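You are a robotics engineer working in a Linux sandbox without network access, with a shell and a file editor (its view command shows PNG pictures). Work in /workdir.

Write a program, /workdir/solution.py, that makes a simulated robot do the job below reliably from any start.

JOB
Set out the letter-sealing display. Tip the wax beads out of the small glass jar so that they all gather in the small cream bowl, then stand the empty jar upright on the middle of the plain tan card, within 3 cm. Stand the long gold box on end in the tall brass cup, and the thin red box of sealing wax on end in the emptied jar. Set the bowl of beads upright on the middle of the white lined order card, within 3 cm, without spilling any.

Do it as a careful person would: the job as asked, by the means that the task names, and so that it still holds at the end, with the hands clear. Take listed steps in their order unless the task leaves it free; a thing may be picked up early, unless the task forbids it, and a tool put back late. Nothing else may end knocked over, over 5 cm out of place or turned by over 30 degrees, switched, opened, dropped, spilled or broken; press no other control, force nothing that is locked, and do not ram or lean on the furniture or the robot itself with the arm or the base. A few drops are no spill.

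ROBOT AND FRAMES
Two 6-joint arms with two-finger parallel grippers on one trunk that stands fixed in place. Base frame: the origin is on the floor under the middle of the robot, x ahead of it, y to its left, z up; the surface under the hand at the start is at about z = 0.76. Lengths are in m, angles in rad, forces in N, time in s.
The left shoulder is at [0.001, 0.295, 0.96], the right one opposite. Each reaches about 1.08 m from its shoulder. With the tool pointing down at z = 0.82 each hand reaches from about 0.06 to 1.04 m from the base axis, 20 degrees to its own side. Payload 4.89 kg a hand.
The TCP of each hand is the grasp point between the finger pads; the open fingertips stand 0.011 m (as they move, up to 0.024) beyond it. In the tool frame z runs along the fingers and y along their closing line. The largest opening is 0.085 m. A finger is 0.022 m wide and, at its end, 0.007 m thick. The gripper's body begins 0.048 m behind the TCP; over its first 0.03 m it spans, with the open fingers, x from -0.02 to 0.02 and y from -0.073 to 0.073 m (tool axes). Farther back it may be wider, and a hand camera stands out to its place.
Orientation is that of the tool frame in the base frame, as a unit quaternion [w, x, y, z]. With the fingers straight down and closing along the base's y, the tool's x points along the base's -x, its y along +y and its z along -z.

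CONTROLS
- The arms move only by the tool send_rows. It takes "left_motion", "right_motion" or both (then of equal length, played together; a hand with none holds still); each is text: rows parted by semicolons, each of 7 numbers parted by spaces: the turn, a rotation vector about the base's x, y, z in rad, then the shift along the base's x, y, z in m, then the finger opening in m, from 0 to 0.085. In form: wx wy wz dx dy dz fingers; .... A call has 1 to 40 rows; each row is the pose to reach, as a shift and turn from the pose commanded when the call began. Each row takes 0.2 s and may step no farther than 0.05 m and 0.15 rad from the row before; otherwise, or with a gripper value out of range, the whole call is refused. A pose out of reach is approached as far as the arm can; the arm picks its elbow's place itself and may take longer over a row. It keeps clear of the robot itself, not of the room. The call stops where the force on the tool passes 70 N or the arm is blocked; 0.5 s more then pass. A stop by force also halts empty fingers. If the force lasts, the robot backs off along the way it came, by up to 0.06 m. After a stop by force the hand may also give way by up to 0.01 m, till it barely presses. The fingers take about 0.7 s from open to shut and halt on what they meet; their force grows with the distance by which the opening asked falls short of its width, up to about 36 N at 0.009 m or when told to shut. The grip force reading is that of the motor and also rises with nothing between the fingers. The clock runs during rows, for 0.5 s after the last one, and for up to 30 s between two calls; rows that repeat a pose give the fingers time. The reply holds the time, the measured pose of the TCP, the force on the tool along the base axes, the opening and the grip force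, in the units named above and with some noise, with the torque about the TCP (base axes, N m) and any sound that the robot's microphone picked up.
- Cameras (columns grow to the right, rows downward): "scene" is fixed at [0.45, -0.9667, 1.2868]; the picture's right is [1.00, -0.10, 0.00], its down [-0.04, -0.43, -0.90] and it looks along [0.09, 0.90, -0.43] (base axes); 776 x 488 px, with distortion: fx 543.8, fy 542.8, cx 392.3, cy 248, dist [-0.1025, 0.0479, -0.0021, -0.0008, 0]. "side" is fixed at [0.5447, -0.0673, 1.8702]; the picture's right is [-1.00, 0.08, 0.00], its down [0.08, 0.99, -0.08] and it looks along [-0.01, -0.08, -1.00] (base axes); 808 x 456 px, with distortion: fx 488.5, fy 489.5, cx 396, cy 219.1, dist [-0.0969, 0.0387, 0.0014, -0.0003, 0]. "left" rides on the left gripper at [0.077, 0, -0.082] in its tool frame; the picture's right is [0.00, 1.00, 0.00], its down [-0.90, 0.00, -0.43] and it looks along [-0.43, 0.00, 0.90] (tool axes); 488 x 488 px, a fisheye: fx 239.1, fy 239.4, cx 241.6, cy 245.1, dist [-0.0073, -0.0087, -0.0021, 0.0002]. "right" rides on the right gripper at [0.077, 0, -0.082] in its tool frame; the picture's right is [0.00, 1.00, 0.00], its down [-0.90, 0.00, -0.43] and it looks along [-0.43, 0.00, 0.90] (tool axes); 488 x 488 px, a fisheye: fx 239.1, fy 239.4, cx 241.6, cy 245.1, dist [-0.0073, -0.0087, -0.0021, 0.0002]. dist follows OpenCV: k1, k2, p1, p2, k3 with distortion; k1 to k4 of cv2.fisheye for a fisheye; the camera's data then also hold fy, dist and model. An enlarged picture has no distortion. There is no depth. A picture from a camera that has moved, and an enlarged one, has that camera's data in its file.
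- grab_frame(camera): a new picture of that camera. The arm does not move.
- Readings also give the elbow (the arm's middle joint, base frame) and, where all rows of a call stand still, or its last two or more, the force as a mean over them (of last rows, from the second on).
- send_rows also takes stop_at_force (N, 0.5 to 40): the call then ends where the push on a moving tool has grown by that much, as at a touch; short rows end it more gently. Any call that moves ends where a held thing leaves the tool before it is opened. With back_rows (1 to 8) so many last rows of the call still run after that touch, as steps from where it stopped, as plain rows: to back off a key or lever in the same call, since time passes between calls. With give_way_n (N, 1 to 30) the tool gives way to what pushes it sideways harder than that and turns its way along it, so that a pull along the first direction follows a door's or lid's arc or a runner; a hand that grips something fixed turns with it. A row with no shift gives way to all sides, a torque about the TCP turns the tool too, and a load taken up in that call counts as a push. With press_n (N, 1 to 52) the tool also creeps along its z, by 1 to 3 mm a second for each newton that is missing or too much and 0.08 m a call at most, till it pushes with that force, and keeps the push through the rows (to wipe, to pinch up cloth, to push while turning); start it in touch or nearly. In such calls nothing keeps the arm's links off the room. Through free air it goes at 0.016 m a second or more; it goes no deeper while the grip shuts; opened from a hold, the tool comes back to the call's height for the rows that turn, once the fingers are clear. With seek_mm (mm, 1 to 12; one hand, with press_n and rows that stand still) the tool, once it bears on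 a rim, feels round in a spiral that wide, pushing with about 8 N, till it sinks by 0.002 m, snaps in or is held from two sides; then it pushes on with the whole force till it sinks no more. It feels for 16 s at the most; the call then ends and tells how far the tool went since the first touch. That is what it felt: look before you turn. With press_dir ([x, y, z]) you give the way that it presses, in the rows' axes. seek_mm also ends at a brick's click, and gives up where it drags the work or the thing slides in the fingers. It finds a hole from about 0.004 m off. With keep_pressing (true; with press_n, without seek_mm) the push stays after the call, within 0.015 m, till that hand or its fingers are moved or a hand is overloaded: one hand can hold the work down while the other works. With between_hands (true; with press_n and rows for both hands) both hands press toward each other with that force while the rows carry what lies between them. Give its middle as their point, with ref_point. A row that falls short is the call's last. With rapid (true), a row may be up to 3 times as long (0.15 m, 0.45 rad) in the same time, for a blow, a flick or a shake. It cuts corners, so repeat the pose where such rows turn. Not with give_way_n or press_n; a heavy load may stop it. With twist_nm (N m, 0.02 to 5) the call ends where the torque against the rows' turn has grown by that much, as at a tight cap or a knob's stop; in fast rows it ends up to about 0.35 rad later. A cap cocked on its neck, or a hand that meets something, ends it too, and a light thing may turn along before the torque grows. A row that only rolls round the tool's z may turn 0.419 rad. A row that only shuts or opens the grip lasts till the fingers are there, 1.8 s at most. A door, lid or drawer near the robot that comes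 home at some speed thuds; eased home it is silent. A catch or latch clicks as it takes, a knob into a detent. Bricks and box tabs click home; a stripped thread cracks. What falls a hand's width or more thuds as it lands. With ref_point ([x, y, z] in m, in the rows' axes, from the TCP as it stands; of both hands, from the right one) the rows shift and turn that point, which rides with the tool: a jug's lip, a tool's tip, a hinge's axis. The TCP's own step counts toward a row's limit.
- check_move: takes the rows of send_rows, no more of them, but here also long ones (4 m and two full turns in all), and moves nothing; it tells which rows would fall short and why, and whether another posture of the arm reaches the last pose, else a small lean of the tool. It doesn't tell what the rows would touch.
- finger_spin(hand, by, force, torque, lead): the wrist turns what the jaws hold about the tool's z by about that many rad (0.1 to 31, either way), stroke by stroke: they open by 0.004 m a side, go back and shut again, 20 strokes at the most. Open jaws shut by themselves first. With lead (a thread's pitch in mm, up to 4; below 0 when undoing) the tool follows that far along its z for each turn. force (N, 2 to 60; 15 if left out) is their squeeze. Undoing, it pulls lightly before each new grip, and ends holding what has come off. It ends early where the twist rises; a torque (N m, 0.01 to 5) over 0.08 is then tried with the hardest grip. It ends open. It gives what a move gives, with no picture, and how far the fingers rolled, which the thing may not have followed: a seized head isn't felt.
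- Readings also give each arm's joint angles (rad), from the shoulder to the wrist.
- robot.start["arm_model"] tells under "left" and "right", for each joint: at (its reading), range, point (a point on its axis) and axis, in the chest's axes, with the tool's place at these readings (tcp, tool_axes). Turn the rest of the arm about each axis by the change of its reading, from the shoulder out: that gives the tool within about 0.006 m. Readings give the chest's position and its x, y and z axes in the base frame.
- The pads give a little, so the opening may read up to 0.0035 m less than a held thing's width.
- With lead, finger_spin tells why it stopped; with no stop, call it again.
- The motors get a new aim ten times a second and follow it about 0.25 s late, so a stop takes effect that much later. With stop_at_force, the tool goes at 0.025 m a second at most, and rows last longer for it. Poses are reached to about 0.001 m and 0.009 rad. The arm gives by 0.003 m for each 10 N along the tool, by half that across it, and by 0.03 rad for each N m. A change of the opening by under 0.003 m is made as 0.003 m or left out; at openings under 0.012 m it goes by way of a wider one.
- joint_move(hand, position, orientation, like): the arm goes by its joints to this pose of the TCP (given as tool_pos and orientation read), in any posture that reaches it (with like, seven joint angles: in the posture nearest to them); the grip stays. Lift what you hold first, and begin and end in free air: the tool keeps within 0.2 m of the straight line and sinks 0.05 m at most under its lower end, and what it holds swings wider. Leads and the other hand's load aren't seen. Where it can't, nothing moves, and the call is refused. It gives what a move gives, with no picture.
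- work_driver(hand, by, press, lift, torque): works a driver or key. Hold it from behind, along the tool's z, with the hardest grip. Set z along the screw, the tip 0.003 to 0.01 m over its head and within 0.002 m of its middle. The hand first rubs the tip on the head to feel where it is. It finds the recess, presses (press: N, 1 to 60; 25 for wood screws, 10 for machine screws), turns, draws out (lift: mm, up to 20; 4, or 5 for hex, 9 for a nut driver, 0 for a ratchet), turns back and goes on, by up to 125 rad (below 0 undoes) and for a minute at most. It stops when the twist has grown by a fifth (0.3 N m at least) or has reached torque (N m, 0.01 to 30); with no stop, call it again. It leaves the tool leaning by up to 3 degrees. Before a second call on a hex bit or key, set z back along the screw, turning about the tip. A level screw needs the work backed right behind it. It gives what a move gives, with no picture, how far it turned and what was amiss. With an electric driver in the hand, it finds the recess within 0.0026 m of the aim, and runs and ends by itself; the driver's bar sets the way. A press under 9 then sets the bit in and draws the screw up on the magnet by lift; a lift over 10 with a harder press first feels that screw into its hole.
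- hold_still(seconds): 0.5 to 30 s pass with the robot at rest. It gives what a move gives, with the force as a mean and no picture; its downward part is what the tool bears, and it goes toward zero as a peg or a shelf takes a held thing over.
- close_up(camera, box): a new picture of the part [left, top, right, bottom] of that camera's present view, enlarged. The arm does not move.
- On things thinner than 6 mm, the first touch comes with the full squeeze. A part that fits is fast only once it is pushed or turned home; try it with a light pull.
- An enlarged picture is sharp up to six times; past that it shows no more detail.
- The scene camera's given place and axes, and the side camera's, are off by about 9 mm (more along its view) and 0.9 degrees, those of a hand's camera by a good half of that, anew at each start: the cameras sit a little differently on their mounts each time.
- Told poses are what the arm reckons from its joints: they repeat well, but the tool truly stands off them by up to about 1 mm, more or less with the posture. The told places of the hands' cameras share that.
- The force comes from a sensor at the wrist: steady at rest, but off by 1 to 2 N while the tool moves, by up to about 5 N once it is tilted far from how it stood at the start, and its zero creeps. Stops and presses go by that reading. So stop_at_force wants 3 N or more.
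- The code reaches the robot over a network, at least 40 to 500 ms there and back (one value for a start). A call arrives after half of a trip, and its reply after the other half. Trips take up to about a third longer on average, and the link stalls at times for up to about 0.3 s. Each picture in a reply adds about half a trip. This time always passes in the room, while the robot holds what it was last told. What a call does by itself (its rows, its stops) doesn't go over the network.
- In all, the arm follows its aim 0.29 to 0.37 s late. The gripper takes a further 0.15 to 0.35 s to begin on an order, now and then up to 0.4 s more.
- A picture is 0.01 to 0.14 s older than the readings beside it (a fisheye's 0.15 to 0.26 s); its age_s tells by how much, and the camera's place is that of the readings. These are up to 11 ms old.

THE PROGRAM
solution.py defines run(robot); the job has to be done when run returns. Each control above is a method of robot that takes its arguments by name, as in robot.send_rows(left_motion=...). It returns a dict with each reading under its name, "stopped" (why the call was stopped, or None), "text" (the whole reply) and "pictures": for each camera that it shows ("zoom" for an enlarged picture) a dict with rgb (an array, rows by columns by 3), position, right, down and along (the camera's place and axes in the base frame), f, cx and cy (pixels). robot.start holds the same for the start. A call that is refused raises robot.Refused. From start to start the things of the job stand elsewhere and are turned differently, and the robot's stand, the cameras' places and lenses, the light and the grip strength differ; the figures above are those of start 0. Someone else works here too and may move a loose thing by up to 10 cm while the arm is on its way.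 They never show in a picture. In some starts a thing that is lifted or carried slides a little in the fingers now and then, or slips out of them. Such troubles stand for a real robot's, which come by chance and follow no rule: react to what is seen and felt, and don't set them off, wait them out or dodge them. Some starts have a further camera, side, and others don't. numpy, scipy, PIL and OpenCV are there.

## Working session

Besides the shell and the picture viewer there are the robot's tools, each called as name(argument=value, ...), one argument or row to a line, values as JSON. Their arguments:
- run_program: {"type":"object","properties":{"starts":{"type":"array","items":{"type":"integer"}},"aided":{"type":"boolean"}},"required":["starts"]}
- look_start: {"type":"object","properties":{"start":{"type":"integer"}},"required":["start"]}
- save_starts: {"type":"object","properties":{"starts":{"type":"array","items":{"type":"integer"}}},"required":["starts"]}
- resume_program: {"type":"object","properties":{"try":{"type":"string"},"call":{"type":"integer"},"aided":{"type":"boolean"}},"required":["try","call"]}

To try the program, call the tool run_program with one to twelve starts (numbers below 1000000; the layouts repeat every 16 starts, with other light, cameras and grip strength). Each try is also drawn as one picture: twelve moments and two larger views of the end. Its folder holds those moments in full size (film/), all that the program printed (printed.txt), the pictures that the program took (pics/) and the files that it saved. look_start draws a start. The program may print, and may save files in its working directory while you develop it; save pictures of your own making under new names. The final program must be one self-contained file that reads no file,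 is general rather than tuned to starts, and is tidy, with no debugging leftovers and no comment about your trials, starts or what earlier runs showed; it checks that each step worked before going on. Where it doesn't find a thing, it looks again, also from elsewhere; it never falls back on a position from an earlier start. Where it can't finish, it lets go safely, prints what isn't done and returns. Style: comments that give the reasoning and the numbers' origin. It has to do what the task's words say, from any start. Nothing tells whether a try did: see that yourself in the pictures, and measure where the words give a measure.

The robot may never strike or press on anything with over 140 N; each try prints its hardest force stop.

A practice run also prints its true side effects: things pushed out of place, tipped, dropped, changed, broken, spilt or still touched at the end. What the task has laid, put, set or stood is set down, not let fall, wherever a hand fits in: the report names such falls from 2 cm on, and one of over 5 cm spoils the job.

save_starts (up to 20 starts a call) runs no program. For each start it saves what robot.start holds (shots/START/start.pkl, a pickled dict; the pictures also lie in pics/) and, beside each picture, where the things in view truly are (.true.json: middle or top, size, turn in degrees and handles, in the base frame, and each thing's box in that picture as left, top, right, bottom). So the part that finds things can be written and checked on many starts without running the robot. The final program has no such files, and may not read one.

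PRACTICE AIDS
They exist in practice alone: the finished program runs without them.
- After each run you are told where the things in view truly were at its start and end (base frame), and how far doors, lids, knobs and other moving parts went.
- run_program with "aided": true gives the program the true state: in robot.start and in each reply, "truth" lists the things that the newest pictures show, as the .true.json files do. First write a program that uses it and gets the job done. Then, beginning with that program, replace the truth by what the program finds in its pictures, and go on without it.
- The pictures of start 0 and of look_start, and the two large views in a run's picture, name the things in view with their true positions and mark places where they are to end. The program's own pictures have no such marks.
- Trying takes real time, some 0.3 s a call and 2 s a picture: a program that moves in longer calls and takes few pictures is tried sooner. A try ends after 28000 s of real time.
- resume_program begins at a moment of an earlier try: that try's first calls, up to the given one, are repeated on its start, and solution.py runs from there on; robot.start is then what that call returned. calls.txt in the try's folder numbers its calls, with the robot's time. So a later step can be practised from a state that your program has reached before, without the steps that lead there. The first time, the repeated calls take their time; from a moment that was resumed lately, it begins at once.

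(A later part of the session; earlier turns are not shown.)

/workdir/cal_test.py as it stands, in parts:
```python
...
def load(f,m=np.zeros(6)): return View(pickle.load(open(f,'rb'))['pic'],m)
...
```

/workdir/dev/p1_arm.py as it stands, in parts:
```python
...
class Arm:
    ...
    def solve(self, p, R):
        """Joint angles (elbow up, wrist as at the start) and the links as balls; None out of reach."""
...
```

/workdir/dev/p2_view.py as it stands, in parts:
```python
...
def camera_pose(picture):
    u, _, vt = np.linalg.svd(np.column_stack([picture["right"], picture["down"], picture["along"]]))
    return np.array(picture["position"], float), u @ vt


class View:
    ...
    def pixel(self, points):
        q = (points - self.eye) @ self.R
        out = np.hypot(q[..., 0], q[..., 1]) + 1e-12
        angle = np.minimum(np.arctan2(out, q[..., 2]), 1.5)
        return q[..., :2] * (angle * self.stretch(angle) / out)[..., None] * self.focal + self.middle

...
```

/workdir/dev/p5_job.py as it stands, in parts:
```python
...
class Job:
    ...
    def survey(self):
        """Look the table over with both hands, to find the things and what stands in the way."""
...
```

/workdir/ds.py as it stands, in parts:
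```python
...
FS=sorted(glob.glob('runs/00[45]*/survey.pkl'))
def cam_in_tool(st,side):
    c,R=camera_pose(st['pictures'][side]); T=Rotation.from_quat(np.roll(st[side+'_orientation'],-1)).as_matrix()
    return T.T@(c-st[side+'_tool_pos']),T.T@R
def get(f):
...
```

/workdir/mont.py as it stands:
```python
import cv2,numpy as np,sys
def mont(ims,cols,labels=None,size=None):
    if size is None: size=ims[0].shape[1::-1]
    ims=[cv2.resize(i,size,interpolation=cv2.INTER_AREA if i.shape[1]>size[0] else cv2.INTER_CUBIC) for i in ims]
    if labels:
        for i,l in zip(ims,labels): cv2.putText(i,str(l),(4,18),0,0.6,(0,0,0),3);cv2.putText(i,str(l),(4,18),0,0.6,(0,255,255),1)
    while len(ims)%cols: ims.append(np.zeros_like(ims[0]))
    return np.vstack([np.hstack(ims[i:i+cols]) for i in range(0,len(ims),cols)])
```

run_program(
  starts=[0],
  aided=true,
)

```text
start 0: the program ran to its end; ended at 15 s after 8 calls; force stops 0; side effects: none; picture: runs/006_start0/film.png
truly, at the start (base frame, m): wax bead jar middle [0.408, -0.303, 0.802], turned 60.0 degrees; small bowl middle [0.336, -0.167, 0.784], turned 78.0 degrees; kraft card middle [0.55, 0.03, 0.76], turned -93.0 degrees; gold sticker box middle [0.867, 0.083, 0.775], turned -92.0 degrees; brass cup top [1.024, -0.077, 0.764], turned -90.0 degrees; sealing wax box middle [0.887, -0.027, 0.783], turned 8.0 degrees; bead jar top [0.408, -0.303, 0.764], turned 60.0 degrees; order card middle [0.75, -0.205, 0.76], turned -88.0 degrees; sticker pack middle [0.546, 0.245, 0.817], turned -90.0 degrees; sticker pack middle [0.574, 0.25, 0.819], turned -90.0 degrees; sticker pack middle [0.588, 0.255, 0.821], turned -90.0 degrees; sticker pack middle [0.632, 0.232, 0.825], turned -90.0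 degrees; ink pad middle [0.59, -0.23, 0.768], turned -90.0 degrees; sticker pack middle [0.616, 0.248, 0.817], turned -90.0 degrees; sticker pack middle [0.602, 0.263, 0.817], turned -90.0 degrees; backing card middle [0.59, -0.36, 0.761], turned -92.0 degrees
truly, at the end (base frame, m): wax bead jar middle [0.408, -0.303, 0.802], turned 60.0 degrees; small bowl middle [0.336, -0.167, 0.784], turned 78.0 degrees; kraft card middle [0.55, 0.03, 0.76], turned -93.0 degrees; gold sticker box middle [0.867, 0.083, 0.775], turned -92.0 degrees; brass cup top [1.024, -0.077, 0.764], turned -90.0 degrees; sealing wax box middle [0.887, -0.027, 0.783], turned 8.0 degrees; bead jar top [0.408, -0.303, 0.764], turned 60.0 degrees; order card middle [0.75, -0.205, 0.76], turned -88.0 degrees; wrapping cloth middle [0.389, -0.581, 0.76], its own corners [[0.233, -0.422, 0.761], [0.231, -0.725, 0.761], [0.535, -0.733, 0.761], [0.537, -0.431, 0.761]], 100% lying open; postal scale tare button middle [0.579, -0.655, 0.779], slid to -0.0 (shut 0.0, open 0.002); backing card middle [0.59, -0.36, 0.761], turned -92.0 degrees; postal scale middle [0.665, -0.6, 0.769], turned -90.0 degrees; ink pad middle [0.59, -0.23, 0.768], turned -90.0 degrees; small print middle [0.744, -0.37, 0.761], its own corners [[0.675, -0.327, 0.76], [0.678, -0.417, 0.76], [0.813, -0.413, 0.76], [0.81, -0.323, 0.76]], 100% lying open; sticker pack middle [0.546, 0.245, 0.817], turned -90.0 degrees; sticker pack middle [0.574, 0.25, 0.819], turned -90.0 degrees
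truly, parts that move: postal scale tare button slides from 0 (shut) to 2 (open) mm: -0 at the start, -0 to -0 on the way, -0 at the end
[-0.19855335 -0.02472167  2.0833564   2.11460545  2.11671505  1.46329849]
None
0.0452
[-0.19855335 -0.02472167  2.0833564   2.11460545  2.11671505  3.03409481]
None
0.0452
```

View /workdir/v/a.png

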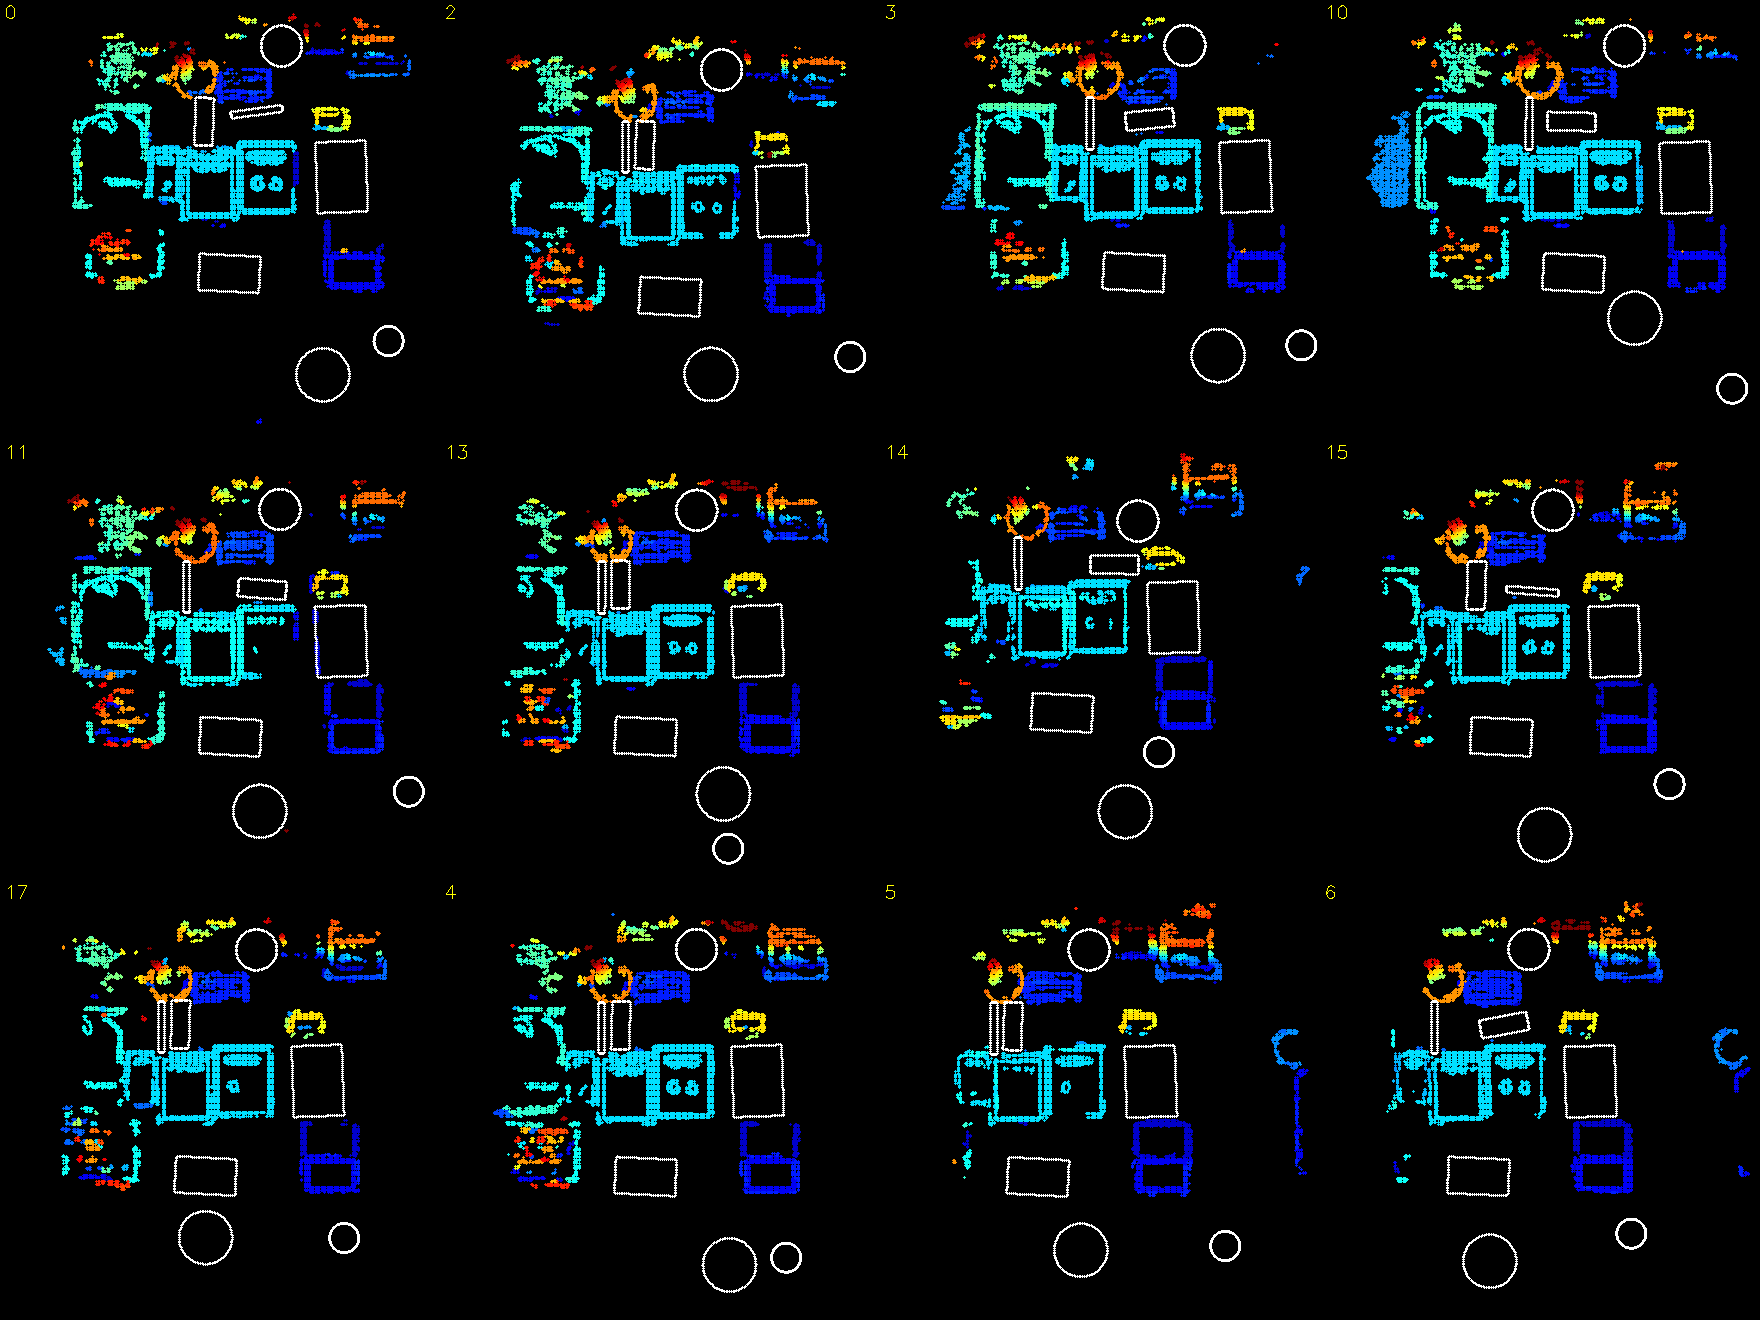

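```bash
cd /workdir && cat > t8.py <<'E'
from ds import *
out=pickle.load(open('runs/006_start0/fing.pkl','rb')); ims=[]
for k,(pic,(p,R),w) in enumerate(out):
    eye,C=camera_pose(pic); a,b=np.meshgrid(np.arange(-.075,.075,.0002),np.arange(-.11,.05,.0002))
    P=p+a[...,None]*R[:,1-k]+b[...,None]*R[:,2]; q=(P-eye)@C
    im=cv2.remap(pic['rgb'][...,::-1].copy(),(q[...,0]/q[...,2]*pic['f']+pic['cx']).astype(np.float32),(q[...,1]/q[...,2]*pic['f']+pic['cy']).astype(np.float32),cv2.INTER_CUBIC)
    im=(255*(im/255.)**.6).astype(np.uint8)
    for i in range(0,800,50): cv2.line(im,(0,i),(12,i),(0,255,255),1); cv2.line(im,(i,0),(i,12),(0,255,255),1)
    for i in range(0,800,50):
        for j in range(0,750,50): cv2.circle(im,(j,i),1,(0,255,255),-1)
    ims.append(im)
cv2.imwrite('v/a.png',np.hstack(ims))
E
python t8.py
```

```text
(no output)
```

View /workdir/v/a.png

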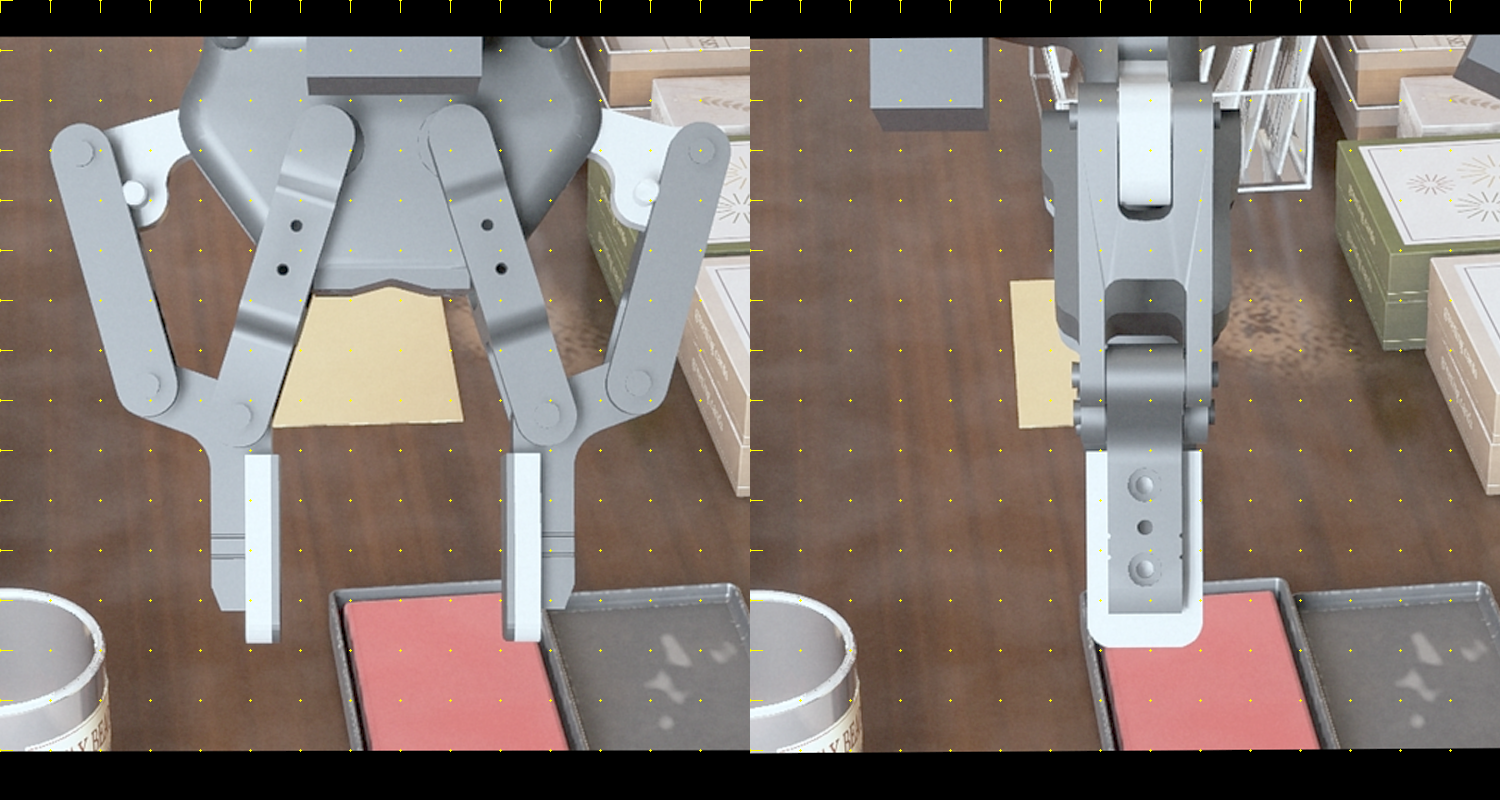

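```bash
cd /workdir && cat > t9.py <<'E'
from ds import *
vs,T=get([f for f in FS if f.endswith('start0/survey.pkl')][0])
d=pickle.load(open('shots/0/start.pkl','rb'))
side=d['pictures']['side']; sc=d['pictures']['scene']
def ray(p,uv):
    K=np.array([[p['f'],0,p['cx']],[0,p['fy'],p['cy']],[0,0,1]]); m=cv2.undistortPoints(np.float64([[uv]]),K,np.array(p['dist']))[0,0]
    e,R=camera_pose(p); return e,R@np.append(m,1)
def tri(rs):
    A=sum(np.eye(3)-np.outer(d,d)/(d@d) for e,d in rs); b=sum((np.eye(3)-np.outer(d,d)/(d@d))@e for e,d in rs); return np.linalg.solve(A,b)
print('rose',tri([ray(side,(75,265)),ray(sc,(700,128))]))
e,dd=ray(side,(160,66)); 
ims=[]
for k in (2,4,5,6):
    im=np.ascontiguousarray(vs[k].rgb[...,::-1].astype(np.uint8)); im=cv2.resize(im,None,fx=1.3,fy=1.3)
    for z in np.arange(.8,1.11,.05):
        P=e+dd*(z-e[2])/dd[2]; u=vs[k].pixel(P)*1.3; cv2.circle(im,tuple(u.astype(int)),3,(0,255,0),-1); cv2.putText(im,'%.2f'%z,tuple(u.astype(int)+[-40,0]),0,.4,(0,255,255),1)
        if k==2: print(P)
    ims.append(im)
s=cv2.resize(side['rgb'][:300,:400,::-1],(634,475)); ims.append(np.vstack([s,np.zeros((159,634,3),np.uint8)]))
s=cv2.resize(pickle.load(open('shots/5/start.pkl','rb'))['pictures']['scene']['rgb'][:,288:,::-1],(634,634)); ims.append(s)
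cv2.imwrite('v/a.png',mont(ims,3,size=(560,560)))
E
python t9.py
```

```text
rose [ 1.0834 -0.0955  1.0761]
[ 1.0543 -0.5484  0.8   ]
[ 1.0305 -0.5259  0.85  ]
[ 1.0067 -0.5034  0.9   ]
[ 0.9829 -0.4809  0.95  ]
[ 0.9591 -0.4585  1.    ]
[ 0.9352 -0.436   1.05  ]
[ 0.9114 -0.4135  1.1   ]
```

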